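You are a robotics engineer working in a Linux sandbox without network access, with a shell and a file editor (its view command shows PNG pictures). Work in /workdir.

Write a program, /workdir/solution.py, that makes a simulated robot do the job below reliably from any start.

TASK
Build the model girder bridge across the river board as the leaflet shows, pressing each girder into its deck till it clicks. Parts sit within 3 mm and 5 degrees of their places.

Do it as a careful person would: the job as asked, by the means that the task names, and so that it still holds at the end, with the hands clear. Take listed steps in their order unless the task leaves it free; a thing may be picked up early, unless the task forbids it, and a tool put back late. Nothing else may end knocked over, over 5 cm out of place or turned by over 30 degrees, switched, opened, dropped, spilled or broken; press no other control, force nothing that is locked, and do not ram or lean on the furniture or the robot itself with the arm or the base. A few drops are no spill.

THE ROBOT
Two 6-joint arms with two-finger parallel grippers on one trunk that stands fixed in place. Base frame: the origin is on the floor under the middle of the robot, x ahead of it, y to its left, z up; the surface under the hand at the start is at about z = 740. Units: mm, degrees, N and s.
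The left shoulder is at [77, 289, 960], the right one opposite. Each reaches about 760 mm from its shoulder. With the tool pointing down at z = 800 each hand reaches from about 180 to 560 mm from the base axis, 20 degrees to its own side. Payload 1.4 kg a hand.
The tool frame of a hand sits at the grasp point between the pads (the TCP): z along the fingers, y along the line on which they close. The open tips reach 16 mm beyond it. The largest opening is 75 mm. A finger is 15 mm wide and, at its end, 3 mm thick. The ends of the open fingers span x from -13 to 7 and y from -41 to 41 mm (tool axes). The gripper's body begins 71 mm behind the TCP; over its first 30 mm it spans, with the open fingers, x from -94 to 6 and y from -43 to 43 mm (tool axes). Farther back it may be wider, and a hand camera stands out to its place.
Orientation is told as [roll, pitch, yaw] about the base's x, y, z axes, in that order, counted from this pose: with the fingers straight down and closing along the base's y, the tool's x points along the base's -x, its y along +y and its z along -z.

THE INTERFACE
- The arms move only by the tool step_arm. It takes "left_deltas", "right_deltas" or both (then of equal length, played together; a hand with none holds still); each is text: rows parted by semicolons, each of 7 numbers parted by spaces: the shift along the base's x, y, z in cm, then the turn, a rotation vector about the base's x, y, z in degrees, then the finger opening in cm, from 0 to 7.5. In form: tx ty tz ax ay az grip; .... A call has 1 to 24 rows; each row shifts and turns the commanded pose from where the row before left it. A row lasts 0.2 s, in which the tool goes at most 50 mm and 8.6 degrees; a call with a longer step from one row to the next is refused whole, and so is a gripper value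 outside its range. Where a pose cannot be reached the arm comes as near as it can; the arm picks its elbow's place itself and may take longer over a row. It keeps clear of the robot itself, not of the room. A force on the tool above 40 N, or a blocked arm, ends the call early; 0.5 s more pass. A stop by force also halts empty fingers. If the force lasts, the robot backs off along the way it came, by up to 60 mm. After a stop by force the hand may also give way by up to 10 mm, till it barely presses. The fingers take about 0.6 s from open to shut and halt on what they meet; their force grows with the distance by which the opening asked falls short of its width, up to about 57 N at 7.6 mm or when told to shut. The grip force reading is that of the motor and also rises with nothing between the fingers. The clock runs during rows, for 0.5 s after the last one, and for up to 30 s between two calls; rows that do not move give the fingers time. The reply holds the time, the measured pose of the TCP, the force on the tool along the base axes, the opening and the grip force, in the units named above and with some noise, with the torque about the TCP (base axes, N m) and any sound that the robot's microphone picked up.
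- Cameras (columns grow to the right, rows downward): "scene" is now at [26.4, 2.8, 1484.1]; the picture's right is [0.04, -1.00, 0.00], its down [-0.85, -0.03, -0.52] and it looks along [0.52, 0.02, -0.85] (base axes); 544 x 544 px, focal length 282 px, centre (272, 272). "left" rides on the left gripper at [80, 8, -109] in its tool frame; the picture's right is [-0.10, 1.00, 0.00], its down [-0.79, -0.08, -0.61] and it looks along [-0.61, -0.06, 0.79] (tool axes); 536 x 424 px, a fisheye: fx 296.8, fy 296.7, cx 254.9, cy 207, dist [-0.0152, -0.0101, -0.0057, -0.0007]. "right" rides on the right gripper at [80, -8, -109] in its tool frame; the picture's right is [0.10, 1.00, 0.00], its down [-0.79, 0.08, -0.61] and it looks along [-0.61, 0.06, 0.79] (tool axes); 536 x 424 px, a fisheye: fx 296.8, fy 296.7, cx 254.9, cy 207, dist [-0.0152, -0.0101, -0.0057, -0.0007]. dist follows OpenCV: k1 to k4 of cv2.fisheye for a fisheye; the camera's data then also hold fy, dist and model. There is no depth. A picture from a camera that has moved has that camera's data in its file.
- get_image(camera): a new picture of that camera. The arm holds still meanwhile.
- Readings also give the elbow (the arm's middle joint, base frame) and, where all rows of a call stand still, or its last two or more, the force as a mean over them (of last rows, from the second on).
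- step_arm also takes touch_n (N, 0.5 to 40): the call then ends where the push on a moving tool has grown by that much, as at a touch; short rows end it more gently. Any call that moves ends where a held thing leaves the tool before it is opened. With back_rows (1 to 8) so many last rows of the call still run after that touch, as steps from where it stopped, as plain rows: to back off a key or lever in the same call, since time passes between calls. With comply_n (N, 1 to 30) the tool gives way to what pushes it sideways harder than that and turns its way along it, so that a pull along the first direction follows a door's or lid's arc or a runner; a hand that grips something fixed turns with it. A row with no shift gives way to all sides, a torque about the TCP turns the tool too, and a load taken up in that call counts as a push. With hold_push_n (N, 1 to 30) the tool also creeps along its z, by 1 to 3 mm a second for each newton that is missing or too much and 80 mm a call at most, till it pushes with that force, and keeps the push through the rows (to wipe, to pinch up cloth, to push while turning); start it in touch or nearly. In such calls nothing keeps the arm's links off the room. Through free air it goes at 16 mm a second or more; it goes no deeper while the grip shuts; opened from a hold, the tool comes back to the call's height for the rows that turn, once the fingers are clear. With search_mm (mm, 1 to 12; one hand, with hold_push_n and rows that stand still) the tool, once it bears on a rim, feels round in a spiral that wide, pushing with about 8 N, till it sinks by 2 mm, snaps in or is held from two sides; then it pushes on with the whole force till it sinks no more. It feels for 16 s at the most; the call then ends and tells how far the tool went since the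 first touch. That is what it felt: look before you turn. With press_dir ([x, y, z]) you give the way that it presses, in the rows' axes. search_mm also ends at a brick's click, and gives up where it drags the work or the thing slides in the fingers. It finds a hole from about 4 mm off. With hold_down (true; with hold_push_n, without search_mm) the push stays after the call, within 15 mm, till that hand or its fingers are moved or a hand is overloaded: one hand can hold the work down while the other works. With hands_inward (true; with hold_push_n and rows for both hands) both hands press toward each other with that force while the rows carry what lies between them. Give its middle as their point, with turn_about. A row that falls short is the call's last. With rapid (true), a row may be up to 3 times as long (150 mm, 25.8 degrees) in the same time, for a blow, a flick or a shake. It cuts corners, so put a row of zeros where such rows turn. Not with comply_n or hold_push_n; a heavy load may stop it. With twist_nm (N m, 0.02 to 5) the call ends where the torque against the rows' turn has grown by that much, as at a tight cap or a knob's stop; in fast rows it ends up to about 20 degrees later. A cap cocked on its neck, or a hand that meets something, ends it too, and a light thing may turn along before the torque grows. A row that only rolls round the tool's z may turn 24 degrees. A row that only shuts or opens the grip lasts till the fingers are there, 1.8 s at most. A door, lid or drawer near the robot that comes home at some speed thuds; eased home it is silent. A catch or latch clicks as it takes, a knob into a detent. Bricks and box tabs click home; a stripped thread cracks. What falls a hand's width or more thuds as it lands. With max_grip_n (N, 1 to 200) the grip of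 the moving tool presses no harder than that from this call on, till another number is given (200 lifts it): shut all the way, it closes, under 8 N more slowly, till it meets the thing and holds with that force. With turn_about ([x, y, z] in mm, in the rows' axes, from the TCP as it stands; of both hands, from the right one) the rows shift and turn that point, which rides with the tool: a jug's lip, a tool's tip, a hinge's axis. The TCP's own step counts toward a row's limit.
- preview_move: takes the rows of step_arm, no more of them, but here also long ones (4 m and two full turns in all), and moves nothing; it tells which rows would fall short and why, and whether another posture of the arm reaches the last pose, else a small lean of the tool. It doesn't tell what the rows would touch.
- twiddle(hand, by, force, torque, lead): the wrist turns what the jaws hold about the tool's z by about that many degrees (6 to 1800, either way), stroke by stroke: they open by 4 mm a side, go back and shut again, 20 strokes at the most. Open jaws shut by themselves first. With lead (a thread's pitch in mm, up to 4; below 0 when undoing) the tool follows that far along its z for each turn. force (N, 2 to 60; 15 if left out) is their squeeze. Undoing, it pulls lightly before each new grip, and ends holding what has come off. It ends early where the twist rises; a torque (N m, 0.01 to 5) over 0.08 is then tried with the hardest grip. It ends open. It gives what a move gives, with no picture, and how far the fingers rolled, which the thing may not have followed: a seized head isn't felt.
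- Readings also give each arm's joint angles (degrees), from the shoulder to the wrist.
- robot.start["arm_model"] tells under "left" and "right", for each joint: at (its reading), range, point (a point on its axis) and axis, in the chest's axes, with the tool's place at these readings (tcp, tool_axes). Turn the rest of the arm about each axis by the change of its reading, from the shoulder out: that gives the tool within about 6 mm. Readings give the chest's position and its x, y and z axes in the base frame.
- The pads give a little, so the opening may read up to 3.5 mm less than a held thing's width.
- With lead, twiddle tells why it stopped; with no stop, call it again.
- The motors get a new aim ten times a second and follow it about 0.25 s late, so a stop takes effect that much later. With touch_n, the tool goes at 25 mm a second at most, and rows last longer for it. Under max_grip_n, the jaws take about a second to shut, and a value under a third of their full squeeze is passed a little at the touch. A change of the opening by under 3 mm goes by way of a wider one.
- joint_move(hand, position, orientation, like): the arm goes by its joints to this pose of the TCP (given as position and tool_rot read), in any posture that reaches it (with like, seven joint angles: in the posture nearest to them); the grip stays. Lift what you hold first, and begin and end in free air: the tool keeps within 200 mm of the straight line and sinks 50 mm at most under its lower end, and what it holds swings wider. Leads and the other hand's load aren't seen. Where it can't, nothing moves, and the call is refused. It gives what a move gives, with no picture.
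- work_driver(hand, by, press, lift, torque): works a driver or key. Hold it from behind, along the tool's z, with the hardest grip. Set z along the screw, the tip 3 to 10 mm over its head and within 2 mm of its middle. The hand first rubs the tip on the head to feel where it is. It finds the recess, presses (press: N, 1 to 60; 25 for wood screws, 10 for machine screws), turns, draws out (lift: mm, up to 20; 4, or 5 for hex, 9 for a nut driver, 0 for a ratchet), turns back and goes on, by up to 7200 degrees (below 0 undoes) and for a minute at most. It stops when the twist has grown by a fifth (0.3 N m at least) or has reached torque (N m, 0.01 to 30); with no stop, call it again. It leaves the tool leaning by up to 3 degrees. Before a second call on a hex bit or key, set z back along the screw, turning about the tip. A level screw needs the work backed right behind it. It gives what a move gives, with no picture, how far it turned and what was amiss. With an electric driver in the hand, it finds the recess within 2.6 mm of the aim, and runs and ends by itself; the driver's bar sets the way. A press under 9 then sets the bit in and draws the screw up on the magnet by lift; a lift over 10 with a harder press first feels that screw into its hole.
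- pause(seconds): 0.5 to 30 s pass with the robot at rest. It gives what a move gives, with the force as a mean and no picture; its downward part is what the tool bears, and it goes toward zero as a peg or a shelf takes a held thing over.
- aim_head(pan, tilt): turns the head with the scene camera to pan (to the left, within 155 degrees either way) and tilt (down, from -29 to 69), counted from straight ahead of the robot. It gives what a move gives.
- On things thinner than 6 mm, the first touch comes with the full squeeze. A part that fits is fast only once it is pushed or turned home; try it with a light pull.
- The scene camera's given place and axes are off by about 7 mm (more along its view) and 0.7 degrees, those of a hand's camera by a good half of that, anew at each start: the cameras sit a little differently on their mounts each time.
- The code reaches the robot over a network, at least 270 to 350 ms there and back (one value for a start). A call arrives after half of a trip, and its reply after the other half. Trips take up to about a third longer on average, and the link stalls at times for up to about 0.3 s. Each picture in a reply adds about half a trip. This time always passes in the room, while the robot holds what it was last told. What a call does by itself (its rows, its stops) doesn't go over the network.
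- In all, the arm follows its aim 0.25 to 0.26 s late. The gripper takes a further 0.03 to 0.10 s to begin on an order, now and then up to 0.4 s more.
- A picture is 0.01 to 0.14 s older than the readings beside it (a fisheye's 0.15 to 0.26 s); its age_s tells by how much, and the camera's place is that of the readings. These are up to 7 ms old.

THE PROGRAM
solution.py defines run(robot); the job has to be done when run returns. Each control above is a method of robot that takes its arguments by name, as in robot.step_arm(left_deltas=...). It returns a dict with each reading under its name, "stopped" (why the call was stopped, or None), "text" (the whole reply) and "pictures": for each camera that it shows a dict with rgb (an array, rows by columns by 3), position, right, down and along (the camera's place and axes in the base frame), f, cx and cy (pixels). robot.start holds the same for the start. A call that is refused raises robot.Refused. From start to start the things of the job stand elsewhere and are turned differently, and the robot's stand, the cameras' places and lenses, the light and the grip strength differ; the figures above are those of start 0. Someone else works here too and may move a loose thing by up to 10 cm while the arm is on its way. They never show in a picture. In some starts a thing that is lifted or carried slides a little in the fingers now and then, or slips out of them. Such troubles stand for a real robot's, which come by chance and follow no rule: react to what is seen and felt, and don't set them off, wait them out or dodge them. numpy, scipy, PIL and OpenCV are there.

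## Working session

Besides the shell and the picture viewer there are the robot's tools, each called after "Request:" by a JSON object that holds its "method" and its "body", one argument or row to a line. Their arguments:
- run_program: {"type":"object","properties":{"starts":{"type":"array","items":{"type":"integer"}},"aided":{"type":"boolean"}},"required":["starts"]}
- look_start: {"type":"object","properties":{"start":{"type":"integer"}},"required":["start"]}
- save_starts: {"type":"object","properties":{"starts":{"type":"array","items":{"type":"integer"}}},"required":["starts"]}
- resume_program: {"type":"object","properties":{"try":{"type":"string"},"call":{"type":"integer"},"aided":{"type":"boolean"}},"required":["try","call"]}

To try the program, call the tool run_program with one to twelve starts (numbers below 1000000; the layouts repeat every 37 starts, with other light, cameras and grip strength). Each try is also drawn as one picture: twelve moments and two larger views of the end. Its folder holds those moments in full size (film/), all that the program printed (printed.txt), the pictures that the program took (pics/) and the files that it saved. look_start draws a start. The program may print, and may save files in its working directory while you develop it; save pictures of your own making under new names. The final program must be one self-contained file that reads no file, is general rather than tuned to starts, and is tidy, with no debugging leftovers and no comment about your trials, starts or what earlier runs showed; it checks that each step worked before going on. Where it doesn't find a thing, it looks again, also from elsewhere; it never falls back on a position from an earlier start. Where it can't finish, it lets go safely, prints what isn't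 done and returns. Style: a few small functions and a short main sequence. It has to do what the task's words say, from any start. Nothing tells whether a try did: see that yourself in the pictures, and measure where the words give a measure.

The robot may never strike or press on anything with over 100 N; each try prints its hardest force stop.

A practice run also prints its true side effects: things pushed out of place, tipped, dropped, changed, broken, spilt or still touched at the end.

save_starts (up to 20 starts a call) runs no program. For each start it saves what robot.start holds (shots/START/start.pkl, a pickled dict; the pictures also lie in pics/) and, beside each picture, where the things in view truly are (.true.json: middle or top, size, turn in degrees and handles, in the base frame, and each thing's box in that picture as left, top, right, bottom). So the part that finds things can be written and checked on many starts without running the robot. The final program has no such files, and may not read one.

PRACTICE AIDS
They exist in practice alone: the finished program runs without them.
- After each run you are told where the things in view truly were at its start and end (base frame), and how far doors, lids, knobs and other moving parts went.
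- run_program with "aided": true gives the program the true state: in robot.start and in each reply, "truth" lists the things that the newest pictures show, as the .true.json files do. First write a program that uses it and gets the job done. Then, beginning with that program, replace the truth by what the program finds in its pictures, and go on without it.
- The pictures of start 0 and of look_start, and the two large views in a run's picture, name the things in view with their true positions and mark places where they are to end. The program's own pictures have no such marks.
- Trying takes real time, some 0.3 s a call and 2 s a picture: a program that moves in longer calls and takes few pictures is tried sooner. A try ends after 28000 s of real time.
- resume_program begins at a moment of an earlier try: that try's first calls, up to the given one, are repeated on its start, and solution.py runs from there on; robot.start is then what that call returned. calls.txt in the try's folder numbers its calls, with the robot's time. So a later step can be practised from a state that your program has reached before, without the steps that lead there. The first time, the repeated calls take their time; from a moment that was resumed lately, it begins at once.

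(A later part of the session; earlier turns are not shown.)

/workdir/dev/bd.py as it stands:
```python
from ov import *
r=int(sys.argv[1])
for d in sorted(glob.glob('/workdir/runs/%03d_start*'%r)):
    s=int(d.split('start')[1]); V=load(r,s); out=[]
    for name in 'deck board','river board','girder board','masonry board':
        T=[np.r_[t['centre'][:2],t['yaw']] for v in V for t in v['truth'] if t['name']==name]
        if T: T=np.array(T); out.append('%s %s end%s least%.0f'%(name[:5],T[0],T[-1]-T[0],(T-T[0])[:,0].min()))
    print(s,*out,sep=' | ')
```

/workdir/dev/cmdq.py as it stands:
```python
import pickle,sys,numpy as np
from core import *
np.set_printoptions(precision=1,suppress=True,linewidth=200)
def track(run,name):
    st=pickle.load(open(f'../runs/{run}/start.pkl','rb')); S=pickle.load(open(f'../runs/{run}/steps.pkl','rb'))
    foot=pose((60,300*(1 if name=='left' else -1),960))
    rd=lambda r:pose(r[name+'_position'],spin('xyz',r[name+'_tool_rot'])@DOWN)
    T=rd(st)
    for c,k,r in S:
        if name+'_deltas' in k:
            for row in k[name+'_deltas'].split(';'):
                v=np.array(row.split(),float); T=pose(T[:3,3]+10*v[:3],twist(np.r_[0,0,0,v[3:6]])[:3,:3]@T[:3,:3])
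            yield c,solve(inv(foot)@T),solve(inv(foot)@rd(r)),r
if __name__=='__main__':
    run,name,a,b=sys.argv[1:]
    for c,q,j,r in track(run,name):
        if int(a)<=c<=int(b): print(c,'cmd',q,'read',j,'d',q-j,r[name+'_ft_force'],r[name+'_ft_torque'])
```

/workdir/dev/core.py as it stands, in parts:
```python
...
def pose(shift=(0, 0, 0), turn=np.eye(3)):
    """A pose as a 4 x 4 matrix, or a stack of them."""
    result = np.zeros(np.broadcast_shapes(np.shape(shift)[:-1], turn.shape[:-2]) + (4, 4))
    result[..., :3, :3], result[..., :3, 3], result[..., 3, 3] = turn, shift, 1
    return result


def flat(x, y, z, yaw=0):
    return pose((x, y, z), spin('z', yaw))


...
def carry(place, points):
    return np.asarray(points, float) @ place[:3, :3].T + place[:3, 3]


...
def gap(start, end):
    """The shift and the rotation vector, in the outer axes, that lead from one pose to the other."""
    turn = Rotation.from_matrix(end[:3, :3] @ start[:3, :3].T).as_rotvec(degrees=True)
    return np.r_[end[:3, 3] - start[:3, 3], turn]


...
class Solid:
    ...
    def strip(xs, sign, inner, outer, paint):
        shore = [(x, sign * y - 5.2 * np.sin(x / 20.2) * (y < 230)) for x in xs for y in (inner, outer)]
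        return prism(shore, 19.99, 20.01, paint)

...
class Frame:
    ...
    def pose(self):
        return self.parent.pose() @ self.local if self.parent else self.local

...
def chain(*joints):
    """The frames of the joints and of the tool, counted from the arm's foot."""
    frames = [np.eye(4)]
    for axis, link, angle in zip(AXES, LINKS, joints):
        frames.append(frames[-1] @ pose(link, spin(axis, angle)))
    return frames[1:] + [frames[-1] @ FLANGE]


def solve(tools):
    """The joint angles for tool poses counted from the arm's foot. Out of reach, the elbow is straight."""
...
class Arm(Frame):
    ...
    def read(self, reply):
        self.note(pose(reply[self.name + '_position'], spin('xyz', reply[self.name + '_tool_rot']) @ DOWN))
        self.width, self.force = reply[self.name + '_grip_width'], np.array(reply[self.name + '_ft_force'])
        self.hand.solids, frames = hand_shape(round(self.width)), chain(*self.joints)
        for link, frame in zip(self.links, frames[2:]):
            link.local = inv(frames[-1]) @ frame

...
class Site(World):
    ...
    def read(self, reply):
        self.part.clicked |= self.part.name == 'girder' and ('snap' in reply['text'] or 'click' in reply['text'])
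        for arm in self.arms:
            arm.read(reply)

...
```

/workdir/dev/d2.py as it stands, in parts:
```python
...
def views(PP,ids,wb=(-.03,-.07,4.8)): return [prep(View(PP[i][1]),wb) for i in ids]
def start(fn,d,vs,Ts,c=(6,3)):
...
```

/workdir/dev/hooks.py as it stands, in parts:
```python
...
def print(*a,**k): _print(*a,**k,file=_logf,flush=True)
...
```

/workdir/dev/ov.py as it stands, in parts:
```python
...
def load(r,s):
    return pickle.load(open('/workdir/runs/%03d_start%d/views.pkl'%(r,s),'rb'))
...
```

```bash
cd /workdir/dev; tail -2 ../runs/028_start25/log.txt; cat > scan4.py <<'E'
from cmdq import *
import glob,os
for run in sorted(glob.glob('../runs/02[78]_*')):
    run=os.path.basename(run)
    for name in ('left','right'):
        L=list(track(run,name))
        J=np.array([j for c,q,j,r in L]); Q=np.array([q for c,q,j,r in L])
        i=J[:,3].argmax()
        odd=[(c,round(j[3]),round((q-j)[3])) for c,q,j,r in L if j[3]>66 and (q-j)[3]>2.5]
        print(run,name,'max q4',J[i].round(0),'dev',(Q-J)[i,3].round(1),odd[:6])
E
python scan4.py
```

```text
right [9.8 5.2 -3.7 -0.3 -0.2 -0.1] [-0.3 -0.2 0.6 4.1 -0.6 2.1 0.1 0.1 0.1 0.1 0 -0.4 0 0.4 0 0.3 -0.1 0.4] [-0.6 0.2 -1.8 0.2 -0.2 -0.2]
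left [0.2 5.9 -2.2 0.3 -1.2 0.1] [0.2 0.5 0.5 0.5 -1.2 1.1 0.1 0 0 0.1 -0.2 0.1 0 0.3 0 0.4 -0.2 0.1] [0.4 -1 -5.3 0 -0.4 0.2]
027_start1 left max q4 [30. 14. -4. 82. -9.  9.] dev -0.9 []
027_start1 right max q4 [-12.  62. -54.  82.  22.  73.] dev 0.3 []
027_start17 left max q4 [  0.  64. -65.  88. -41. -85.] dev -54.4 [(465, 74, 17), (466, 73, 17), (468, 67, 21), (475, 67, 22)]
027_start17 right max q4 [-34.   4.   2.  81.  -3.   1.] dev -0.3 []
027_start24 left max q4 [ 28.  17. -13.  85. -11.  14.] dev 0.3 []
027_start24 right max q4 [-30.   9.  -0.  81.   2.  -2.] dev -0.6 []
027_start26 left max q4 [  6.  61. -49.  83. -41. -87.] dev -0.1 []
027_start26 right max q4 [-34.   7.   4.  76.   5.  -4.] dev -0.1 [(516, 67, 4)]
027_start3 left max q4 [31. 10. -0. 77. -5.  7.] dev -0.5 []
027_start3 right max q4 [ -5.  61. -51.  77.  40.  85.] dev 1.8 [(421, 77, 8)]
027_start5 left max q4 [ -3.  63. -56.  81. -42. -96.] dev -0.7 []
027_start5 right max q4 [  8.  54. -56.  80.  -9.  30.] dev 0.1 []
027_start8 left max q4 [  4.  64. -56.  81. -63.  88.] dev -0.5 [(249, 70, 3)]
027_start8 right max q4 [ 25.  59. -46.  78.  13.  62.] dev 0.6 []
027_start9 left max q4 [29. 12. -2. 79. -9. 12.] dev 0.0 []
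027_start9 right max q4 [  1.  46. -38.  82.   8.  29.] dev 0.1 []
028_start0 left max q4 [30.  8.  3. 77.  3. -1.] dev 0.4 []
028_start0 right max q4 [ 30.  53. -52.  84.   7.  57.] dev 1.9 []
028_start12 left max q4 [ 12.  48. -28.  82. -60. 106.] dev -0.0 []
028_start12 right max q4 [-34.   7.   8.  75.   1.  -1.] dev -0.1 []
028_start13 left max q4 [30.  7.  4. 78. -2.  1.] dev 0.1 []
028_start13 right max q4 [-32.   7.   3.  79.  -1.  -4.] dev -0.5 []
028_start2 left max q4 [  8.  34. -35.  86.   9.  34.] dev -7.3 []
028_start2 right max q4 [-35.   5.  -3.  86.   1.   1.] dev 0.2 []
028_start21 left max q4 [ 29.  18. -16.  85. -15.  18.] dev 0.3 []
028_start21 right max q4 [ 15.  58. -64.  88.   6.  -0.] dev -1.7 []
028_start25 left max q4 [ -4.  69. -64.  87. -59.  85.] dev -2.3 []
028_start25 right max q4 [ 15.  51. -50.  80.  27. 108.] dev 36.0 [(439, 76, 4), (444, 75, 13), (445, 78, 14), (446, 78, 14), (447, 78, 20), (448, 78, 20)]
028_start28 left max q4 [-34.  58. -47.  87.  -3.  -4.] dev 0.5 [(559, 85, 3)]
028_start28 right max q4 [-30.   7.   3.  77.   2.  -5.] dev -0.3 []
028_start30 left max q4 [-29.  56. -53.  87. -14. -60.] dev -1.0 []
028_start30 right max q4 [ 26.  48. -38.  84.  11.  48.] dev 0.2 []
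028_start36 left max q4 [34.  5. 10. 75.  0. -1.] dev -0.4 []
028_start36 right max q4 [-32.   4.  10.  76.  -1.  -0.] dev -0.0 []
028_start4 left max q4 [20. 13. -2. 78.  2. 13.] dev -3.6 []
028_start4 right max q4 [-32.   6.  -4.  86.  -3.   2.] dev 0.4 [(398, 86, 3), (475, 86, 3)]
028_start7 left max q4 [31.  8.  1. 77. -8. 11.] dev 0.1 []
028_start7 right max q4 [ 57.  64. -35.  82. -18. -28.] dev -0.5 [(603, 82, 5)]
028_start9 left max q4 [30. 11. -1. 79. -8. 10.] dev -0.1 []
028_start9 right max q4 [ -1.  47. -42.  87.   7.  21.] dev 0.1 []
```

```bash
cd /workdir/dev; cat > /tmp/t.py <<'E'
import sys; sys.path.insert(0,'/workdir/dev')
from cmdq import *
foot=pose((60,-300,960))
for c,q,j,r in track('028_start25','right'):
    if 436<=c<=459:
        F=[foot@f for f in chain(*j)]
        print(c,'j4',F[3][:3,3],'j5',F[4][:3,3],'cam',carry(F[-1],(80,-8,-109)),'tcp',F[-1][:3,3],j)
foot=pose((60,300,960))
for c,q,j,r in track('028_start25','left'):
    if 425<=c<=459:
        F=[foot@f for f in chain(*j)]
        print(c,'j3',F[2][:3,3],'j4',F[3][:3,3],'j5',F[4][:3,3],'cam',carry(F[-1],(80,8,-109)),'tcp',F[-1][:3,3],j)
S=pickle.load(open('../runs/028_start25/steps.pkl','rb'))
for c,k,r in S:
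    if 428<=c<=447: print(c,r['left_joint angles'],r['left_ft_force'],r['left_ft_torque'])
for c,q,j,r in track('027_start3','right'):
    if 415<=c<=426: print(c,'cmd',q,'read',j,'d',q-j,r['right_ft_force'],r['right_ft_torque'])
E
python /tmp/t.py
```

```text
436 j4 [ 534.5 -184.7 1100.9] j5 [ 550.2 -180.9 1028.7] cam [ 538.7  -45.4 1043.5] tcp [558.9 -56.7 910. ] [ 13.7  55.  -38.9  61.3  29.4 104.6]
438 j4 [ 535.2 -185.1 1103.8] j5 [ 551.3 -181.2 1031.7] cam [ 539.   -45.7 1046.9] tcp [560.4 -56.4 913.6] [ 13.6  55.2 -39.9  61.7  29.6 104.3]
439 j4 [ 551.6 -179.7 1123.8] j5 [ 566.4 -176.1 1051.4] cam [ 554.3  -41.  1069.5] tcp [572.2 -49.1 935.5] [ 13.7  65.  -63.3  76.3  30.9 104.7]
444 j4 [ 543.2 -170.3 1139. ] j5 [ 561.6 -165.4 1067.5] cam [ 549.6  -29.6 1079.2] tcp [575.  -43.5 946.9] [ 15.   62.9 -62.6  74.7  27.4 105.7]
445 j4 [ 540.9 -169.7 1131.3] j5 [ 550.1 -167.2 1058. ] cam [ 540.   -31.  1066.3] tcp [547.9 -49.6 932.4] [ 15.2  60.3 -55.8  78.1  27.4 106.1]
446 j4 [ 540.8 -169.7 1131.3] j5 [ 550.  -167.3 1058. ] cam [ 539.9  -31.1 1066.3] tcp [547.8 -49.7 932.4] [ 15.2  60.2 -55.7  78.   27.4 106.1]
447 j4 [ 538.9 -170.5 1138.9] j5 [ 549.7 -167.6 1065.7] cam [ 539.5  -31.4 1074.6] tcp [550.4 -49.3 940.8] [ 15.1  59.7 -56.4  78.   27.4 106.1]
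448 j4 [ 538.9 -170.5 1139. ] j5 [ 549.7 -167.6 1065.8] cam [ 539.5  -31.4 1074.7] tcp [550.4 -49.3 940.9] [ 15.1  59.8 -56.5  78.   27.4 106.1]
449 j4 [ 535.  -170.8 1144.8] j5 [ 544.7 -168.1 1071.5] cam [ 535.4  -31.9 1080. ] tcp [543.8 -50.3 946.1] [ 15.2  58.1 -54.6  78.7  27.4 106.6]
450 j4 [ 535.1 -171.3 1144.3] j5 [ 544.4 -168.8 1071. ] cam [ 535.1  -32.5 1079.3] tcp [542.7 -51.2 945.4] [ 15.2  58.  -54.4  78.9  27.4 106.5]
451 j4 [ 531.2 -171.9 1152. ] j5 [ 540.8 -169.3 1078.7] cam [ 532.2  -33.  1087. ] tcp [539.7 -51.7 953.1] [ 15.2  56.6 -53.6  79.3  27.3 106.9]
452 j4 [ 531.1 -171.9 1152. ] j5 [ 540.7 -169.3 1078.7] cam [ 532.1  -33.  1087. ] tcp [539.6 -51.7 953.1] [ 15.2  56.6 -53.5  79.2  27.3 106.9]
453 j4 [ 529.1 -171.8 1157.4] j5 [ 539.5 -168.9 1084.1] cam [ 530.9  -32.6 1092.9] tcp [539.8 -50.9 959. ] [ 15.3  56.1 -53.7  79.3  27.3 107. ]
454 j4 [ 528.6 -171.7 1157.5] j5 [ 539.2 -168.8 1084.3] cam [ 530.7  -32.5 1093.1] tcp [539.8 -50.8 959.2] [ 15.3  55.9 -53.4  79.   27.3 107.1]
455 j4 [ 524.1 -172.2 1165.6] j5 [ 534.5 -169.3 1092.4] cam [ 526.7  -33.  1101.1] tcp [535.1 -51.3 967.2] [ 15.4  54.3 -52.4  79.6  27.3 107.5]
456 j4 [ 524.1 -172.2 1165.6] j5 [ 534.5 -169.3 1092.4] cam [ 526.7  -33.  1101.1] tcp [535.1 -51.3 967.2] [ 15.4  54.3 -52.4  79.6  27.3 107.5]
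457 j4 [ 520.9 -173.9 1171.3] j5 [ 530.9 -171.1 1098. ] cam [ 523.8  -34.8 1107.1] tcp [531.1 -52.9 973.1] [ 15.3  53.1 -51.4  80.2  27.5 107.7]
458 j4 [ 520.9 -173.9 1171.3] j5 [ 530.9 -171.1 1098. ] cam [ 523.8  -34.8 1107.1] tcp [531.1 -52.9 973.1] [ 15.3  53.1 -51.4  80.2  27.5 107.7]
459 j4 [ 515.7 -174.3 1178.3] j5 [ 525.6 -171.5 1105. ] cam [ 519.3  -35.1 1113.9] tcp [525.6 -53.5 979.9] [ 15.4  51.4 -49.8  80.5  27.5 108.2]
428 j3 [ 137.   231.9 1210.7] j4 [ 320.4   70.  1149.4] j5 [ 362.    33.2 1100.4] cam [331.7  46.5 967.7] tcp [459.8   3.  962.2] [-41.5  18.3   9.5  13.6  19.3 -18. ]
428 [41.5, 18.3, 0.0, 99.5, 13.7, 109.3, 18.1] [0.5, 0.8, 1.7] [0.02, 0.06, -0.07]
430 [41.5, 18.3, 0.0, 99.5, 13.7, 109.3, 18.1] [0.2, 0.4, 0.7] [0.04, 0.05, -0.02]
433 [41.5, 18.3, 0.0, 99.6, 13.7, 109.3, 18.1] [-0.4, 0.4, 1.0] [0.01, 0.04, -0.03]
434 [41.5, 18.3, 0.0, 99.6, 13.7, 109.3, 18.1] [-0.8, 0.3, 0.7] [0.04, 0.04, 0.0]
435 [41.5, 18.3, 0.0, 99.6, 13.7, 109.3, 18.1] [-0.8, 0.8, 1.1] [0.0, 0.05, -0.02]
436 [41.5, 18.4, 0.0, 99.6, 13.7, 109.3, 18.1] [0.6, 0.6, 0.6] [0.03, 0.06, -0.01]
438 [41.5, 18.4, 0.0, 99.6, 13.7, 109.3, 18.1] [0.2, 1.2, 0.4] [0.03, 0.05, -0.08]
439 [41.5, 18.4, 0.0, 99.6, 13.7, 109.3, 18.1] [0.0, 1.1, 1.4] [0.05, 0.04, -0.01]
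444 [41.5, 18.4, 0.0, 99.6, 13.7, 109.4, 18.1] [-0.8, 1.0, 0.8] [0.01, 0.03, -0.01]
445 [41.5, 18.4, 0.0, 99.6, 13.6, 109.4, 18.1] [-1.1, 0.3, 1.4] [0.0, 0.03, -0.01]
446 [41.5, 18.4, 0.0, 99.6, 13.6, 109.4, 18.1] [-0.2, 0.0, 0.1] [0.0, -0.01, 0.01]
447 [41.5, 18.4, 0.0, 99.6, 13.6, 109.4, 18.1] [-1.0, 1.4, -0.3] [0.04, 0.05, -0.01]
416 cmd [  0.2  65.4 -34.4  49.6 -41.  -96.4] read [  0.2  65.3 -34.6  50.2 -40.8 -96.3] d [ 0.   0.   0.3 -0.6 -0.2 -0.1] [-4.0, 0.4, -0.1] [-0.01, -0.03, -0.01]
417 cmd [  0.2  65.3 -34.6  49.5 -41.1 -96.3] read [  0.1  65.5 -35.4  50.4 -40.8 -96.2] d [ 0.1 -0.2  0.8 -1.  -0.2 -0. ] [-7.3, 0.0, 0.3] [0.02, -0.04, 0.03]
418 cmd [  0.2  65.3 -34.6  49.5 -41.1 -96.3] read [  0.2  65.3 -35.1  49.9 -40.9 -96.3] d [ 0.  -0.   0.5 -0.5 -0.2  0. ] [7.0, 0.2, 0.5] [0.09, 0.03, 0.0]
419 cmd [  0.2  62.9 -36.6  53.8 -41.1 -96.3] read [  0.1  63.5 -38.   54.5 -40.9 -96.2] d [ 0.1 -0.5  1.3 -0.7 -0.1 -0. ] [-4.8, -0.3, -0.7] [-0.02, -0.04, 0.03]
421 cmd [ -0.3  49.6 -58.3  84.7   2.9   6.6] read [ -0.6  49.3 -57.7  76.6   3.    6. ] d [ 0.3  0.3 -0.6  8.1 -0.   0.7] [1.8, 0.6, -2.5] [-0.07, -0.94, 0.02]
422 cmd [ -0.8  56.5 -41.   69.7  38.6  90.1] read [ -0.9  56.7 -41.1  69.8  38.1  89.8] d [ 0.2 -0.1  0.  -0.1  0.5  0.3] [9.7, -0.5, -0.4] [0.0, 0.0, 0.01]
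```

```bash
cd /workdir/dev; cat > scan4.py <<'E'
from cmdq import *
import glob,os,re
out=[]
for run in sorted(glob.glob('../runs/02[678]_*')):
    txt=open(run+'/log.txt').read().strip().split('\n')[-2:]
    run=os.path.basename(run)
    for name in ('left','right'):
        line=[l for l in txt if l.startswith(name)]
        if not line: continue
        off=np.array(re.findall(r'\[([^\]]*)\]',line[0])[1].split(),float)
        L=list(track(run,name))
        J=np.array([j for c,q,j,r in L]); Q=np.array([q for c,q,j,r in L])
        i=J[:,3].argmax()
        out.append((J[i,3]+off[3],run,name,off[3],J[i].round(0),(Q-J)[i,3].round(1),L[i][3][name+'_ft_torque']))
for o in sorted(out,key=lambda o:-o[0])[:40]: print('%.1f'%o[0],*o[1:])
E
python scan4.py
```

```text
88.5 028_start28 left 2.0 [-34.  58. -47.  87.  -3.  -4.] 0.5 [0.01, 0.06, 0.03]
88.4 027_start17 left 0.8 [  0.  64. -65.  88. -41. -85.] -54.4 [-0.01, -0.09, 0.04]
87.7 028_start30 left 0.3 [-29.  56. -53.  87. -14. -60.] -1.0 [0.01, -0.11, -0.04]
87.4 028_start25 left 0.5 [ -4.  69. -64.  87. -59.  85.] -2.3 [-0.21, 0.02, -0.03]
87.4 028_start21 left 2.0 [ 29.  18. -16.  85. -15.  18.] 0.3 [-0.03, -0.04, -0.08]
87.2 028_start2 left 0.9 [  8.  34. -35.  86.   9.  34.] -7.3 [-0.05, 0.05, 0.02]
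86.8 028_start0 right 2.8 [ 30.  53. -52.  84.   7.  57.] 1.9 [0.16, -0.41, 0.06]
86.8 026_start10 right 0.6 [ 30.  56. -57.  86.   9.  56.] 1.2 [-0.03, -0.05, 0.01]
86.5 028_start30 right 2.9 [ 26.  48. -38.  84.  11.  48.] 0.2 [-0.01, -0.08, 0.07]
86.4 028_start4 right 0.0 [-32.   6.  -4.  86.  -3.   2.] 0.4 [0.03, -0.02, 0.01]
85.8 028_start2 right -0.1 [-35.   5.  -3.  86.   1.   1.] 0.2 [-0.02, 0.0, -0.02]
85.3 028_start21 right -2.8 [ 15.  58. -64.  88.   6.  -0.] -1.7 [-0.03, 0.01, -0.05]
85.1 028_start9 right -1.9 [ -1.  47. -42.  87.   7.  21.] 0.1 [-0.05, 0.04, 0.06]
85.1 026_start31 left 2.5 [34.  4.  0. 83. -1.  1.] 0.1 [0.04, -0.02, 0.01]
84.7 026_start10 left -1.4 [ 27.  19. -18.  86. -14.  16.] -0.9 [-0.02, -0.03, -0.02]
84.6 028_start7 right 3.0 [ 57.  64. -35.  82. -18. -28.] -0.5 [-0.03, -0.01, -0.08]
84.6 028_start25 right 4.1 [ 15.  51. -50.  80.  27. 108.] 36.0 [0.21, -0.87, 0.02]
84.4 028_start12 left 2.1 [ 12.  48. -28.  82. -60. 106.] -0.0 [0.0, -0.02, 0.04]
84.2 027_start5 right 3.7 [  8.  54. -56.  80.  -9.  30.] 0.1 [0.03, 0.01, 0.0]
83.9 027_start1 right 2.0 [-12.  62. -54.  82.  22.  73.] 0.3 [-0.05, 0.03, -0.01]
83.6 027_start17 right 2.6 [-34.   4.   2.  81.  -3.   1.] -0.3 [-0.01, -0.02, 0.02]
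83.5 027_start24 left -1.8 [ 28.  17. -13.  85. -11.  14.] 0.3 [-0.02, 0.0, -0.01]
83.3 027_start8 left 1.9 [  4.  64. -56.  81. -63.  88.] -0.5 [0.02, 0.03, 0.01]
82.4 027_start3 right 5.6 [ -5.  61. -51.  77.  40.  85.] 1.8 [-0.09, -0.36, -0.02]
81.7 027_start5 left 0.2 [ -3.  63. -56.  81. -42. -96.] -0.7 [0.04, -0.01, 0.04]
81.4 027_start26 left -1.2 [  6.  61. -49.  83. -41. -87.] -0.1 [-0.05, 0.04, -0.01]
81.1 026_start31 right -1.2 [-32.   9.  -1.  82.  -0.   1.] -0.3 [-0.04, -0.01, 0.0]
80.8 028_start4 left 2.8 [20. 13. -2. 78.  2. 13.] -3.6 [-0.02, 0.01, -0.03]
80.2 027_start9 right -2.2 [  1.  46. -38.  82.   8.  29.] 0.1 [-0.04, 0.03, 0.08]
80.1 027_start1 left -2.2 [30. 14. -4. 82. -9.  9.] -0.9 [-0.06, -0.03, -0.06]
79.8 028_start7 left 2.6 [31.  8.  1. 77. -8. 11.] 0.1 [-0.07, 0.01, -0.05]
79.2 027_start26 right 3.6 [-34.   7.   4.  76.   5.  -4.] -0.1 [0.01, -0.01, 0.03]
79.2 027_start24 right -1.9 [-30.   9.  -0.  81.   2.  -2.] -0.6 [0.0, 0.0, 0.02]
79.1 027_start3 left 1.7 [31. 10. -0. 77. -5.  7.] -0.5 [-0.04, 0.06, -0.05]
79.0 027_start8 right 1.3 [ 25.  59. -46.  78.  13.  62.] 0.6 [-0.04, -0.1, 0.08]
78.7 027_start9 left -0.7 [29. 12. -2. 79. -9. 12.] 0.0 [-0.02, 0.0, -0.01]
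78.5 028_start13 left 0.5 [30.  7.  4. 78. -2.  1.] 0.1 [-0.02, 0.02, -0.01]
78.5 028_start13 right -0.5 [-32.   7.   3.  79.  -1.  -4.] -0.5 [0.09, 0.0, -0.01]
78.5 028_start28 right 1.8 [-30.   7.   3.  77.   2.  -5.] -0.3 [0.01, -0.02, 0.04]
78.3 028_start9 left -0.6 [30. 11. -1. 79. -8. 10.] -0.1 [-0.03, -0.01, -0.04]
```

```bash
cd /workdir/dev; cat > trueq.py <<'E'
import pickle,sys,numpy as np
from core import *
np.set_printoptions(precision=1,suppress=True,linewidth=200)
def data(run,name):
    V=pickle.load(open(f'../runs/{run}/views.pkl','rb')); st=pickle.load(open(f'../runs/{run}/start.pkl','rb'))
    foot=pose((60,300*(1 if name=='left' else -1),960))
    local=[v['local'] for v in V if v['arm']==name][-1]
    for v in V:
        if v['arm']!=name or v['no']>=900: continue
        f=[x for x in v['fits'] if x[0]=='river board' and x[1]]
        t=[t for t in v['truth'] if t['name']=='river board']
        if not f or not t: continue
        R=f[0][2][0][1]; t=t[0]; yaw=(t['yaw']+90+90)%180-90
        T=flat(*t['centre'][:2],740,yaw)
        tool=T@inv(R)@v['place']@inv(local)
        yield v['no'],v['joints'],tool,foot
if __name__=='__main__':
    run,name=sys.argv[1:3]
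    for no,j,tool,foot in data(run,name):
        rd=foot@chain(*j)[-1]; g=gap(np.eye(4),inv(rd)@tool)
        print(no,j,'true-read',solve(inv(foot)@tool)-j,'base',gap(rd,tool),'tool',g)
E
python trueq.py 028_start25 right | awk 'NR%2==0 || NR>28' | cut -c1-200
```

```text
12 [ 36.1  45.3 -24.4  47.  -23.2  50.1] true-read [-1.1  2.9 -3.8  4.7 -0.6  0.4] base [  1.4 -13.1  -9.   -2.4   2.7  -1.6] tool [ -0.2 -12.5   9.8   3.6   1.7  -0.2]
18 [30.8 19.9 22.   3.7  0.9 -2.3] true-read [-1.5  2.7 -2.6  4.6  0.   0.4] base [  1.  -12.8 -15.2  -2.1   4.1  -1.7] tool [ 15.1 -11.    6.7   0.8   4.6   1.5]
97 [-0.1 16.7 14.4 34.9  0.8 -1.8] true-read [ 0.2  2.3 -2.7  4.5 -1.3  2.6] base [-6.5 -0.3 -5.1 -0.2  4.1 -2.7] tool [ 8.  -0.1  2.1  1.2  4.1  2.4]
282 [ 25.4  58.  -42.6  56.   28.4 -62.3] true-read [-0.7  4.9 -8.4  8.3 -1.3  1. ] base [ -3.3 -13.2  -9.2  -3.2   4.4  -2. ] tool [15.9  4.2  0.3 -2.7  3.2  3.9]
316 [ 55.   24.8   1.6  11.6 -18.1  14.5] true-read [-1.3  1.7 -0.9  3.7 -0.2  0.6] base [  4.9 -14.4 -18.8  -3.3   2.8  -1.9] tool [ 17.1 -15.    8.    2.3   4.1   0.1]
327 [ 55.   24.9   1.6  11.6 -18.2  14.6] true-read [-1.3  1.7 -1.   3.8 -0.   0.6] base [  4.3 -14.1 -18.6  -3.3   2.8  -1.7] tool [ 17.2 -14.4   7.7   2.2   4.1  -0. ]
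367 [ 50.8  39.1 -22.9  21.5 -16.2  12.3] true-read [-1.2  2.2 -2.1  4.5 -0.1  0.8] base [  4.5 -13.8 -18.9  -3.    3.2  -1.8] tool [ 17.1 -14.2   8.5   2.    4.3   0.3]
376 [ 50.8  39.1 -22.8  21.4 -16.3  12.3] true-read [-1.2  2.1 -1.9  4.4  0.1  0.7] base [  4.1 -13.8 -19.1  -3.    3.2  -1.6] tool [ 17.5 -14.    8.4   1.9   4.3   0.2]
385 [ 50.8  39.2 -22.9  21.6 -16.3  12.4] true-read [-1.2  2.1 -2.   4.4  0.   0.7] base [  4.1 -13.6 -19.1  -3.    3.2  -1.6] tool [ 17.4 -13.8   8.5   1.9   4.3   0.2]
394 [ 50.8  39.2 -22.9  21.5 -16.3  12.4] true-read [-1.2  2.2 -2.1  4.5 -0.   0.8] base [  4.  -13.4 -19.2  -3.    3.2  -1.7] tool [ 17.4 -13.6   8.6   1.9   4.3   0.3]
407 [ 50.9  39.2 -22.7  21.4 -16.4  12.4] true-read [-1.2  2.2 -2.   4.5  0.1  0.7] base [  3.9 -13.4 -19.2  -3.    3.3  -1.5] tool [ 17.5 -13.5   8.6   1.8   4.3   0.1]
443 [ 13.9  66.  -64.1  73.8  29.3 104.7] true-read [-0.2 -2.2  5.7  0.4 -0.8  1.5] base [-11.3  -7.2 -11.4  -1.6   4.4  -1.7] tool [-11.2 -12.7   4.8   3.   -1.7   3.6]
```

```bash
cd /workdir; for s in 21 4 2 0 30; do echo == $s; grep -n 'STOP\|TEXT\|Trying\|LOST\|built\|Stopped' runs/028_start$s/log.txt | cut -c1-130; done; cd dev; python bd.py 28; grep -h 'dragged tray' ../runs/028_*/log.txt | cut -c1-120; for s in 21 9 4 25 28 0 2 7 12 13 30; do echo -n "$s: "; grep -c 'settle.*False' ../runs/028_start$s/log.txt; done
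```

```text
== 21
304:Trying again: the left hand bears on something.
319:Trying again: the left hand bears on something.
331:Trying again: the left hand bears on something.
405:   TEXT 499 ['heard: snap']
478:   TEXT 597 ['heard: snap']
574:   TEXT 700 ['heard: snap']
638:   TEXT 767 ['heard: snap']
804:The bridge is built.
== 4
163:   TEXT 182 ["left hand out of reach, approached as far as the arm can: row 3 (row 3: the arm would meet the robot's body; sho
164:Trying again: the left arm was sent out of reach.
174:   TEXT 195 ["left hand out of reach, approached as far as the arm can: row 2 (row 2: the arm would meet the robot's body; sho
175:Trying again: the left arm was sent out of reach.
391:   TEXT 420 ['heard: snap']
428:   TEXT 454 ['heard: snap']
480:   TEXT 497 ['heard: snap']
517:   TEXT 533 ['heard: snap']
526:   TEXT 542 ["left hand would fall short: row 24 (row 24: the arm would meet the robot's body; short by 4.0 mm and 0.0 degrees
527:   TEXT 543 ["left hand would fall short: row 24 (row 24: the arm would meet the robot's body; short by 3.0 mm and 0.0 degrees
528:   TEXT 544 ["left hand would fall short: row 24 (row 24: the arm would meet the robot's body; short by 4.0 mm and 0.0 degrees
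529:   TEXT 545 ["left hand would fall short: row 24 (row 24: the arm would meet the robot's body; short by 5.0 mm and 0.0 degrees
530:   TEXT 546 ["left hand would fall short: row 24 (row 24: the arm would meet the robot's body; short by 4.0 mm and 0.0 degrees
531:   TEXT 547 ["left hand would fall short: row 24 (row 24: the arm would meet the robot's body; short by 5.0 mm and 0.0 degrees
532:Trying again: the left arm finds no way.
591:   TEXT 604 ["left hand would fall short: row 24 (row 24: the arm would meet the robot's body; short by 10.0 mm and 0.0 degree
592:   TEXT 605 ["left hand would fall short: row 24 (row 24: the arm would meet the robot's body; short by 12.0 mm and 0.0 degree
593:   TEXT 606 ["left hand would fall short: row 24 (row 24: the arm would meet the robot's body; short by 13.0 mm and 0.0 degree
594:   TEXT 607 ["left hand would fall short: row 24 (row 24: the arm would meet the robot's body; short by 16.0 mm and 0.0 degree
595:   TEXT 608 ["left hand would fall short: row 24 (row 24: the arm would meet the robot's body; short by 17.0 mm and 0.0 degree
596:   TEXT 609 ["left hand would fall short: row 24 (row 24: the arm would meet the robot's body; short by 14.0 mm and 0.0 degree
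597:Trying again: the left arm finds no way.
671:The bridge is built.
== 2
164:   TEXT 185 ["left hand out of reach, approached as far as the arm can: row 1 (row 1: the arm would meet the robot's body; sho
165:Trying again: the left arm was sent out of reach.
173:   TEXT 196 ["left hand would fall short: row 23, 24 (row 23: the arm would meet the robot's body; short by 5.0 mm and 1.0 deg
174:   TEXT 197 ["left hand would fall short: row 23, 24 (row 23: the arm would meet the robot's body; short by 4.0 mm and 1.0 deg
175:   TEXT 198 ["left hand would fall short: row 23, 24 (row 23: the arm would meet the robot's body; short by 3.0 mm and 0.0 deg
176:   TEXT 199 ["left hand would fall short: row 23, 24 (row 23: the arm would meet the robot's body; short by 8.0 mm and 1.0 deg
177:   TEXT 200 ["left hand would fall short: row 23, 24 (row 23: the arm would meet the robot's body; short by 5.0 mm and 1.0 deg
178:   TEXT 201 ["left hand would fall short: row 24 (row 24: the arm would meet the robot's body; short by 17.0 mm and 0.0 degree
179:Trying again: the left arm finds no way.
188:   TEXT 213 ["left hand would fall short: row 23, 24 (row 23: the arm would meet the robot's body; short by 4.0 mm and 0.0 deg
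189:   TEXT 214 ["left hand would fall short: row 24 (row 24: the arm would meet the robot's body; short by 10.0 mm and 0.0 degree
190:   TEXT 215 ["left hand would fall short: row 24 (row 24: the arm would meet the robot's body; short by 12.0 mm and 0.0 degree
191:   TEXT 216 ["left hand would fall short: row 23, 24 (row 23: the arm would meet the robot's body; short by 6.0 mm and 0.0 deg
192:   TEXT 217 ["left hand would fall short: row 23, 24 (row 23: the arm would meet the robot's body; short by 4.0 mm and 0.0 deg
193:   TEXT 218 ["left hand would fall short: row 24 (row 24: the arm would meet the robot's body; short by 16.0 mm and 0.0 degree
194:Trying again: the left arm finds no way.
367:   TEXT 402 ['heard: snap']
404:   TEXT 435 ['heard: snap']
441:   TEXT 469 ['heard: snap']
490:   TEXT 524 ['heard: snap']
545:Trying again: the bracing does not sit right.
653:The bridge is built.
== 0
28:Trying again: the right hand bears on something.
340:   TEXT 401 ['heard: snap']
392:   TEXT 445 ['heard: snap']
460:   TEXT 515 ['heard: snap']
497:   TEXT 549 ['heard: snap']
605:The bridge is built.
== 30
303:Trying again: the deck is not where it was.
455:   TEXT 520 ['heard: snap']
507:   TEXT 564 ['heard: snap']
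559:   TEXT 608 ['heard: snap']
596:   TEXT 644 ['heard: snap']
703:The bridge is built.
0 | deck  [385.  30. -90.] end[-18.   1.  -1.] least-18 | river [565.  21. -91.] end[-30.   1.   1.] least-43 | girde [ 518. -373.  -76.] end[-37.   0.   0.] least-53 | mason [498. 360. -92.] end[0. 0. 0.] least0
12 | deck  [285. 130. -90.] end[0. 0. 0.] least0 | river [498. 137. -86.] end[0. 0. 0.] least0 | girde [ 424. -274. -102.] end[-1.  0.  0.] least-1 | mason [395. 470. -90.] end[0. 0. 0.] least0
13 | deck  [285. -20. -90.] end[0. 0. 0.] least0 | river [501. -14. -90.] end[0. 0. 0.] least0 | girde [ 423. -387.  -87.] end[0. 0. 0.] least0 | mason [395. 320. -90.] end[0. 0. 0.] least0
2 | deck  [285. 130. -90.] end[0. 0. 0.] least0 | river [472. 133. -87.] end[0. 0. 0.] least0 | girde [ 405. -247.  -99.] end[0. 0. 0.] least0 | mason [395. 470. -90.] end[0. 0. 0.] least0
21 | deck  [452.  33. -93.] end[-22.  -2.   1.] least-67 | river [638.  34. -91.] end[-27.   2.  -1.] least-98 | girde [ 565. -332.  -90.] end[-22.   1.   0.] least-112 | mason [545. 370. -90.] end[0. 0. 0.] least0
25 | deck  [385.  80. -90.] end[-20.   1.  -1.] least-20 | river [581.  78. -92.] end[-42.   0.   1.] least-61 | girde [ 530. -310. -100.] end[0. 0. 0.] least0 | mason [498. 412. -89.] end[0. 0. 0.] least0
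28 | deck  [385. 130. -90.] end[-20.   0.   0.] least-20 | river [570. 130. -90.] end[-26.  -2.   0.] least-50 | girde [ 506. -235.  -98.] end[-31.   1.   0.] least-43 | mason [480. 471. -89.] end[0. 0. 0.] least0
30 | deck  [335. -20. -90.] end[0. 0. 0.] least0 | river [551. -30. -90.] end[-7.  0.  0.] least-24 | girde [ 477. -416.  -93.] end[0. 0. 0.] least0 | mason [455. 300. -89.] end[0. 0. 0.] least0
36 | deck  [335. 130. -90.] end[0. 0. 0.] least0 | river [531. 134. -91.] end[-21.   0.   0.] least-31 | girde [ 458. -273. -107.] end[0. 0. 0.] least0 | mason [445. 470. -90.] end[0. 0. 0.] least0
4 | deck  [240. -19. -91.] end[0. 0. 0.] least0 | river [452. -23. -89.] end[0. 0. 0.] least0 | girde [ 376. -381.  -92.] end[0. 0. 0.] least0 | mason [345. 320. -90.] end[0. 0. 0.] least0
7 | deck  [385.  30. -90.] end[-11.   0.   0.] least-11 | river [579.  24. -89.] end[-32.  -2.   0.] least-50 | girde [ 517. -350.  -77.] end[-40.  -2.   0.] least-61 | mason [486. 382. -93.] end[0. 0. 0.] least0
9 | deck  [435. -70. -90.] end[-30.   4.  -1.] least-50 | river [647. -81. -93.] end[-32.  -2.   2.] least-107 | girde [ 560. -454. -101.] end[-21.  -6.   1.] least-106 | mason [545. 270. -90.] end[0. 0. 0.] least0
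   dragged tray goal 432 [437.9 33 739.9] yaw -1.3 calls 10 [0.1 -0.1 0.4 -0.3 0 -0.2] [-8.2 3 0.1] [481.4 110.9 764]
   dragged tray goal 414 [411.7 -66.2 739.7] yaw -0.8 calls 6 [-0.1 0.1 -0.3 -0.9 -0.4 0.2] [1 1.2 3.2] [451.2 -144.9 76
21: 3
9: 0
4: 5
25: 4
28: 0
0: 2
2: 1
7: 1
12: 0
13: 3
30: 2
```

```bash
cd /workdir; sed -n 280,350p runs/028_start21/log.txt | cut -c1-190; echo; sed -n 20,40p runs/028_start0/log.txt | cut -c1-190
```

```text
  #346 river board ok 0.69/205 0.69/205 0.69/206 0.69/204 0.69/204 0.69/205 0.18/-172 0.07/-216 0.05/-222 d[0.4 -1.7 -0.1 -0.1 -0.1 0.1] err[8.8 1.6 0.3 0.4]
  #346 deck ok 0.51/87 0.51/86 0.51/88 d[-1 1.8 -1.2 0.1 -0.3 0.5] err[7.9 1.7 -0.1 0.4]
  #348 river board ok 0.68/292 0.68/292 0.68/292 d[-0.2 0.1 -0.1 0 0 0] err[8.8 1.4 0.3 0.4]
  #349 river board ok 0.75/95 0.75/97 0.75/98 d[-1.8 0.7 -0.8 0 0.3 0.1] err[8.9 1.5 0.3 0.4]
  #348 deck ok 0.51/84 0.51/85 0.51/85 d[-0.3 0.3 -0.9 0 0.1 0] err[9.5 1.5 -0.6 0.3]
  #349 deck ok 0.51/117 0.52/126 0.52/123 d[0 -0.2 0.3 0.1 0 0] err[9.4 1.5 -0.5 0.3]
   miss 349 [0 0.1 18.6 -0.2 -0.3 -0.2] [-3.7 0.1 -0.1]
  move right 350 calls 1 miss [-0.7 0.8 0.8 0 -0.1 0] F [-6.7 -0.6 -0.3] q3 -38
  move right 351 calls 1 miss [-0.4 0.3 -0.3 0 -0.2 -0.1] F [1.3 1.3 0.4] q3 -37
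  move right 352 calls 1 miss [1.5 -0.7 2.8 -0.2 -0.1 -0.2] F [-1 -0.1 -1.4] q3 -36
  #354 river board ok 0.67/245 0.67/245 0.68/245 d[0.2 0 0.2 0 0 0] err[9 1.5 0.3 0.5]
  #354 deck ok 0.57/107 0.58/108 0.58/109 d[0.3 -0.4 0.3 0 0.2 -0.1] err[8.5 2.8 0.2 0.2]
   miss 354 [0 0.4 1.3 0.2 0.1 -0.3] [-3.2 -1.5 2.2]
   settle 0 True [0 -0.2]
  #359 river board ok 0.66/443 0.66/448 0.66/447 d[0.1 0.2 0.1 0 0 0] err[9 1.7 0.3 0.5]
  #359 deck ok 0.63/185 0.63/183 0.63/184 d[0 -0.1 0 -0.1 0 -0.1] err[8.6 2.7 0.7 -0.2]
   miss 359 [-0.9 0.2 0.7 -0.1 0 -0.7] [-2 0.7 -1.5]
== install deck [0 92 76] call 359 t 664.5 cpu 161
  take deck left 83 6.9 [0 -15 12.5] [0 1 0.2] [0 0.2 -1]
  swing right 361 at [270 -440 975] miss [0.7 -0.5 -3.5 -0.5 -0.4 0.2] q [-33 7 8 79 -1 1]
  swing left 363 at [444.4 119.5 822.6] miss [-1.2 1.8 -1 0.2 0.3 -0.5] q [-35 48 -15 61 7 54]
  #364 deck ok 0.72/174 0.72/173 0.72/174 0.72/174 0.72/174 0.72/174 0.48/26 0.47/18 0.48/24 d[-0.5 2.1 -0.3 0.3 -0.2 0.1] err[8.2 2.8 0 -0.3]
  move left 365 calls 1 miss [1.7 0.6 -0.2 0.1 0 -0.2] F [0.1 0.2 1.1] q3 -10
  #366 deck ok 0.66/216 0.66/216 0.66/216 d[0.2 0.2 0.1 0.1 0 0] err[8.2 2.8 0 -0.3]
Trying again: the left hand bears on something.
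   TRUTH [([546.0, -55.0, 823.0], -91.0, 0), ([437.0, 140.0, 760.0], -91.0, 0)]
  swing right 377 at [270 -440 975] miss [-0.1 0.6 -0.7 -0.4 -0.2 0.1] q [-33 7 9 78 -1 1]
  swing left 379 at [419.7 130.8 876.3] miss [0.3 -1.7 -0.1 -0.3 0.1 0.1] q [-25 28 2 50 4 -34]
  #380 river board ok 0.72/500 0.72/499 0.72/499 d[-0.1 0.7 -1 -0.1 0.2 0] err[9.1 1.8 0.3 0.4]
  #380 deck ok 0.75/225 0.75/224 0.75/225 0.75/224 0.75/224 0.60/117 0.54/68 0.56/89 0.53/62 d[-0.5 -0.2 0.3 0 0.2 0.1] err[7.9 2.6 0.3 -0.3]
   TRUTH [([546.0, -55.0, 823.0], -91.0, 0), ([437.0, 140.0, 760.0], -91.0, 0)]
== install deck [0 92 76] call 380 t 704.9 cpu 167
  take deck left 144 5.9 [0 15 12.5] [0 -0.9 0.5] [0 -0.5 -0.9]
  swing left 382 at [445.6 184.8 816.7] miss [0.3 -0.3 -0.2 -0.3 0 -0.5] q [1 37 16 37 -30 -90]
  #383 deck ok 0.70/193 0.70/192 0.70/192 0.70/193 0.70/192 0.54/58 0.49/30 0.54/65 0.57/80 d[-0.4 0.4 -0.9 0.2 0 0] err[7.9 2.6 0.3 -0.2]
  move left 384 calls 1 miss [-0.6 -0.7 -0.3 0 0.2 -0.3] F [-2.3 0.4 3] q3 17
  #385 deck ok 0.70/233 0.70/233 0.70/233 d[-0.6 -1.5 -0.1 -0.1 0 -0.3] err[7.9 2.5 0.3 -0.3]
  move left 389 calls 4 miss [-1.7 1.7 -2.3 0.6 0.2 0.2] F [1 0.8 8] q3 17
  #390 deck ok 0.66/184 0.66/184 0.66/169 d[-1.6 0.8 -2.3 0.3 0.3 -0.1] err[7.9 2.5 0.2 -0.3]
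Trying again: the left hand bears on something.
   TRUTH [([546.0, -55.0, 823.0], -91.0, 0), ([437.0, 140.0, 760.0], -91.0, 0)]
  swing left 399 at [432.9 168 876.5] miss [2 -2.7 0.9 0.5 -0.4 -0.1] q [-21 27 3 53 -11 59]
  #400 river board ok 0.66/328 0.66/329 0.66/329 d[-0.3 -0.8 -0.2 0.1 -0.1 0] err[9.2 1.7 0.3 0.4]
  #400 deck ok 0.71/158 0.71/159 0.72/160 0.71/158 0.71/158 0.60/77 0.59/68 0.56/53 0.59/73 d[0 -0.1 -0.5 0 0.4 0.1] err[8 2.4 -0.2 -0.2]
   TRUTH [([546.0, -55.0, 823.0], -91.0, 0), ([437.0, 140.0, 760.0], -91.0, 0)]
== install deck [0 92 76] call 400 t 745.0 cpu 173
  take deck left 140 7.9 [0 15 12.5] [0 -1 0.2] [0 -0.2 -1]
  swing left 403 at [445.5 165.2 822.3] miss [-0.1 1.3 -1.4 0.1 -0.1 1.2] q [-10 32 12 43 -11 -99]
  #404 deck ok 0.74/188 0.73/194 0.73/195 0.56/93 0.72/198 0.51/48 0.72/198 0.52/60 0.59/100 d[0.2 0.3 -0.4 -0.1 0.3 0] err[8 2.5 -0.3 -0.2]
  move left 407 calls 3 miss [-0.1 0.7 0.9 0.1 0.1 -0.1] F [1.9 0.6 -1.8] q3 14
  #408 deck ok 0.70/236 0.70/237 0.70/237 d[-0.7 -1.5 0.7 -0.2 -0.2 -0.3] err[8 2.4 -0.3 -0.2]
Trying again: the left hand bears on something.
   TRUTH [([546.0, -55.0, 823.0], -91.0, 0), ([437.0, 140.0, 760.0], -91.0, 0)]
  swing left 417 at [418.5 152 876] miss [1.3 1.6 -2.4 0.3 -0.1 -0.2] q [-24 26 5 48 -4 11]
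  #418 river board ok 0.69/344 0.69/341 0.69/343 d[-1.5 -0.8 -0.8 0 0.2 -0.2] err[9.1 1.7 0.3 0.4]
  #418 deck ok 0.76/224 0.76/223 0.76/224 0.76/223 0.76/224 0.56/88 0.56/87 0.57/83 0.54/60 d[-0.1 0.1 0.3 0.2 -0.3 0.1] err[7.8 2.4 0 -0.1]
   TRUTH [([546.0, -55.0, 823.0], -91.0, 0), ([437.0, 140.0, 760.0], -91.0, 0)]
== install deck [0 92 76] call 418 t 783.7 cpu 179
  take deck left 145 9.2 [0 15 12.5] [0 0.9 0.5] [0 0.5 -0.9]
  swing left 420 at [444.4 129.8 816.1] miss [1.2 1 1.1 0.3 -0.6 0.3] q [-39 62 -30 76 22 47]
  #421 deck ok 0.70/178 0.73/178 0.73/178 0.73/178 0.58/92 0.73/178 0.52/55 0.60/85 0.51/41 d[-1 0.6 1.3 0 0.1 -0.4] err[7.8 2.5 0 -0.3]
  move left 424 calls 3 miss [-0.3 0.4 -0.8 0 0.2 0.2] F [1.8 -0.3 0.6] q3 -24
  #425 deck ok 0.65/167 0.65/167 0.65/168 d[0 1 0.8 0.1 0 0.1] err[7.8 2.6 0 -0.2]
  move left 427 calls 2 miss [0.8 0 -0.1 -0.1 0 -0.1] F [-3.6 3.6 1.6] q3 -20
  #428 deck ok 0.64/142 0.64/142 0.65/142 d[0.1 1.1 -0.3 0.1 0 0] err[7.8 2.6 0 -0.3]
  move left 429 calls 1 miss [0.6 0.6 -0.4 -0.1 -0.1 -0.1] F [-5.1 0.7 3.1] q3 -20
  #432 deck ok 0.59/123 0.59/123 0.59/125 d[2.1 -0.7 0.9 -0.4 0.1 -0.4] err[7.7 2.2 0.4 0.3]
  swing left 435 at [557.2 118.1 865.1] miss [1.1 -2.4 -2.1 -0.5 0.5 0.3] q [-7 55 -30 60 -30 -99]
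  swing right 438 at [463.2 96.3 931.7] miss [0.9 0.3 -1.5 0.6 0.1 -0.1] q [48 36 -11 20 -18 14]
  #439 river board ok 0.69/255 0.69/255 0.69/257 0.69/256 0.69/255 0.69/255 0.69/256 0.35/-85 0.69/254 d[-0.3 1.8 0.8 0.4 0.1 -0.1] err[9.1 1.7 0.3 0.4]
  #439 deck ok 0.53/81 0.54/84 0.53/83 d[-0.8 -0.8 -1.4 0.1 -0.1 -0.2] err[7.8 2.3 -0.2 -0.1]

  #32 river board ok 0.79/596 0.79/595 0.78/595 d[1.9 0.9 1.5 -0.2 -0.2 0.2] err[5.5 -1.1 0.7 -0.1]
  swing left 34 at [270 440 975] miss [0.5 0.2 -0.1 0.1 -0.1 0.2] q [33 5 10 76 1 -1]
  #36 tray ok 0.68/37 0.68/37 0.53/18 d[391.2 28.7 740 0 0 0] errNone
  take river board right 134 10.2 [-22 0 32.5] [0.7 -0.4 0.6] [0.6 -0.3 -0.8]
  swing right 39 at [518.2 38.6 818.3] miss [-0.3 -0.2 -0.8 -0.7 -0.3 0.7] q [52 73 -51 59 -40 -100]
  #40 river board ok 0.73/302 0.73/303 0.73/303 0.73/302 0.73/303 0.53/94 0.44/0 0.73/302 0.73/303 d[-7.1 6.2 3.1 1.2 -0.7 0.1] err[4.4 -3.2 0.8 -0.1]
  move right 42 calls 2 miss [-0.3 0.8 0.8 0.5 -0.1 -0.2] F [3.4 5.7 -1.4] q3 -45
  #43 river board ok 0.72/408 0.72/409 0.72/408 d[1.5 -2.4 1.2 0.1 -0.2 -0.3] err[4.7 -3.1 0.8 0]
Trying again: the right hand bears on something.
   TRUTH [([565.0, 21.0, 755.0], -91.0, 0)]
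  swing right 52 at [270 -440 975] miss [1.3 0.7 -4.1 0.3 -0.8 -0.1] q [-34 5 10 74 -2 -1]
  swing left 54 at [369 6.2 910.1] miss [0.3 -1.7 -0.5 0 -0.2 0.5] q [-51 19 13 32 31 -44]
  #55 river board ok 0.80/469 0.80/468 0.80/468 d[0.2 -1.3 2.1 -0.4 0.1 0.2] err[4.5 -3.1 1.2 0.1]
  #55 river board ok 0.80/337 0.80/337 0.80/337 0.80/336 0.80/336 0.80/338 0.80/337 0.36/-73 0.35/-83 d[0 0 0 0 0 0] err[4.5 -3.1 1.2 0.1]
   TRUTH [([565.0, 21.0, 755.0], -91.0, 0)]
  take river board left 12 11.7 [-22 0 32.5] [-0.9 0 -0.5] [0.5 0 -0.9]
  swing left 57 at [517 18.9 822.4] miss [-0.4 0.2 -1.7 0.1 0.6 -0.7] q [-35 51 -21 35 17 -30]
  #58 river board ok 0.79/451 0.79/451 0.79/450 0.79/452 0.79/451 0.79/450 0.30/-180 0.30/-187 0.55/148 d[0.6 0.9 0.9 0.1 -0.3 0.1] err[4.3 -2.7 1.3 0.2]
  move left 59 calls 1 miss [-0.2 0.1 0.6 -0.1 0.1 0.2] F [-4.7 2.7 0.9] q3 -24
  #60 river board ok 0.76/556 0.76/557 0.76/557 d[0.4 0.6 0.2 0 -0.1 0] err[4.3 -2.5 1.3 0.1]
  move left 61 calls 1 miss [0.5 -0.2 0.8 0.1 -0.1 0] F [-6.3 4.7 1] q3 -27
```

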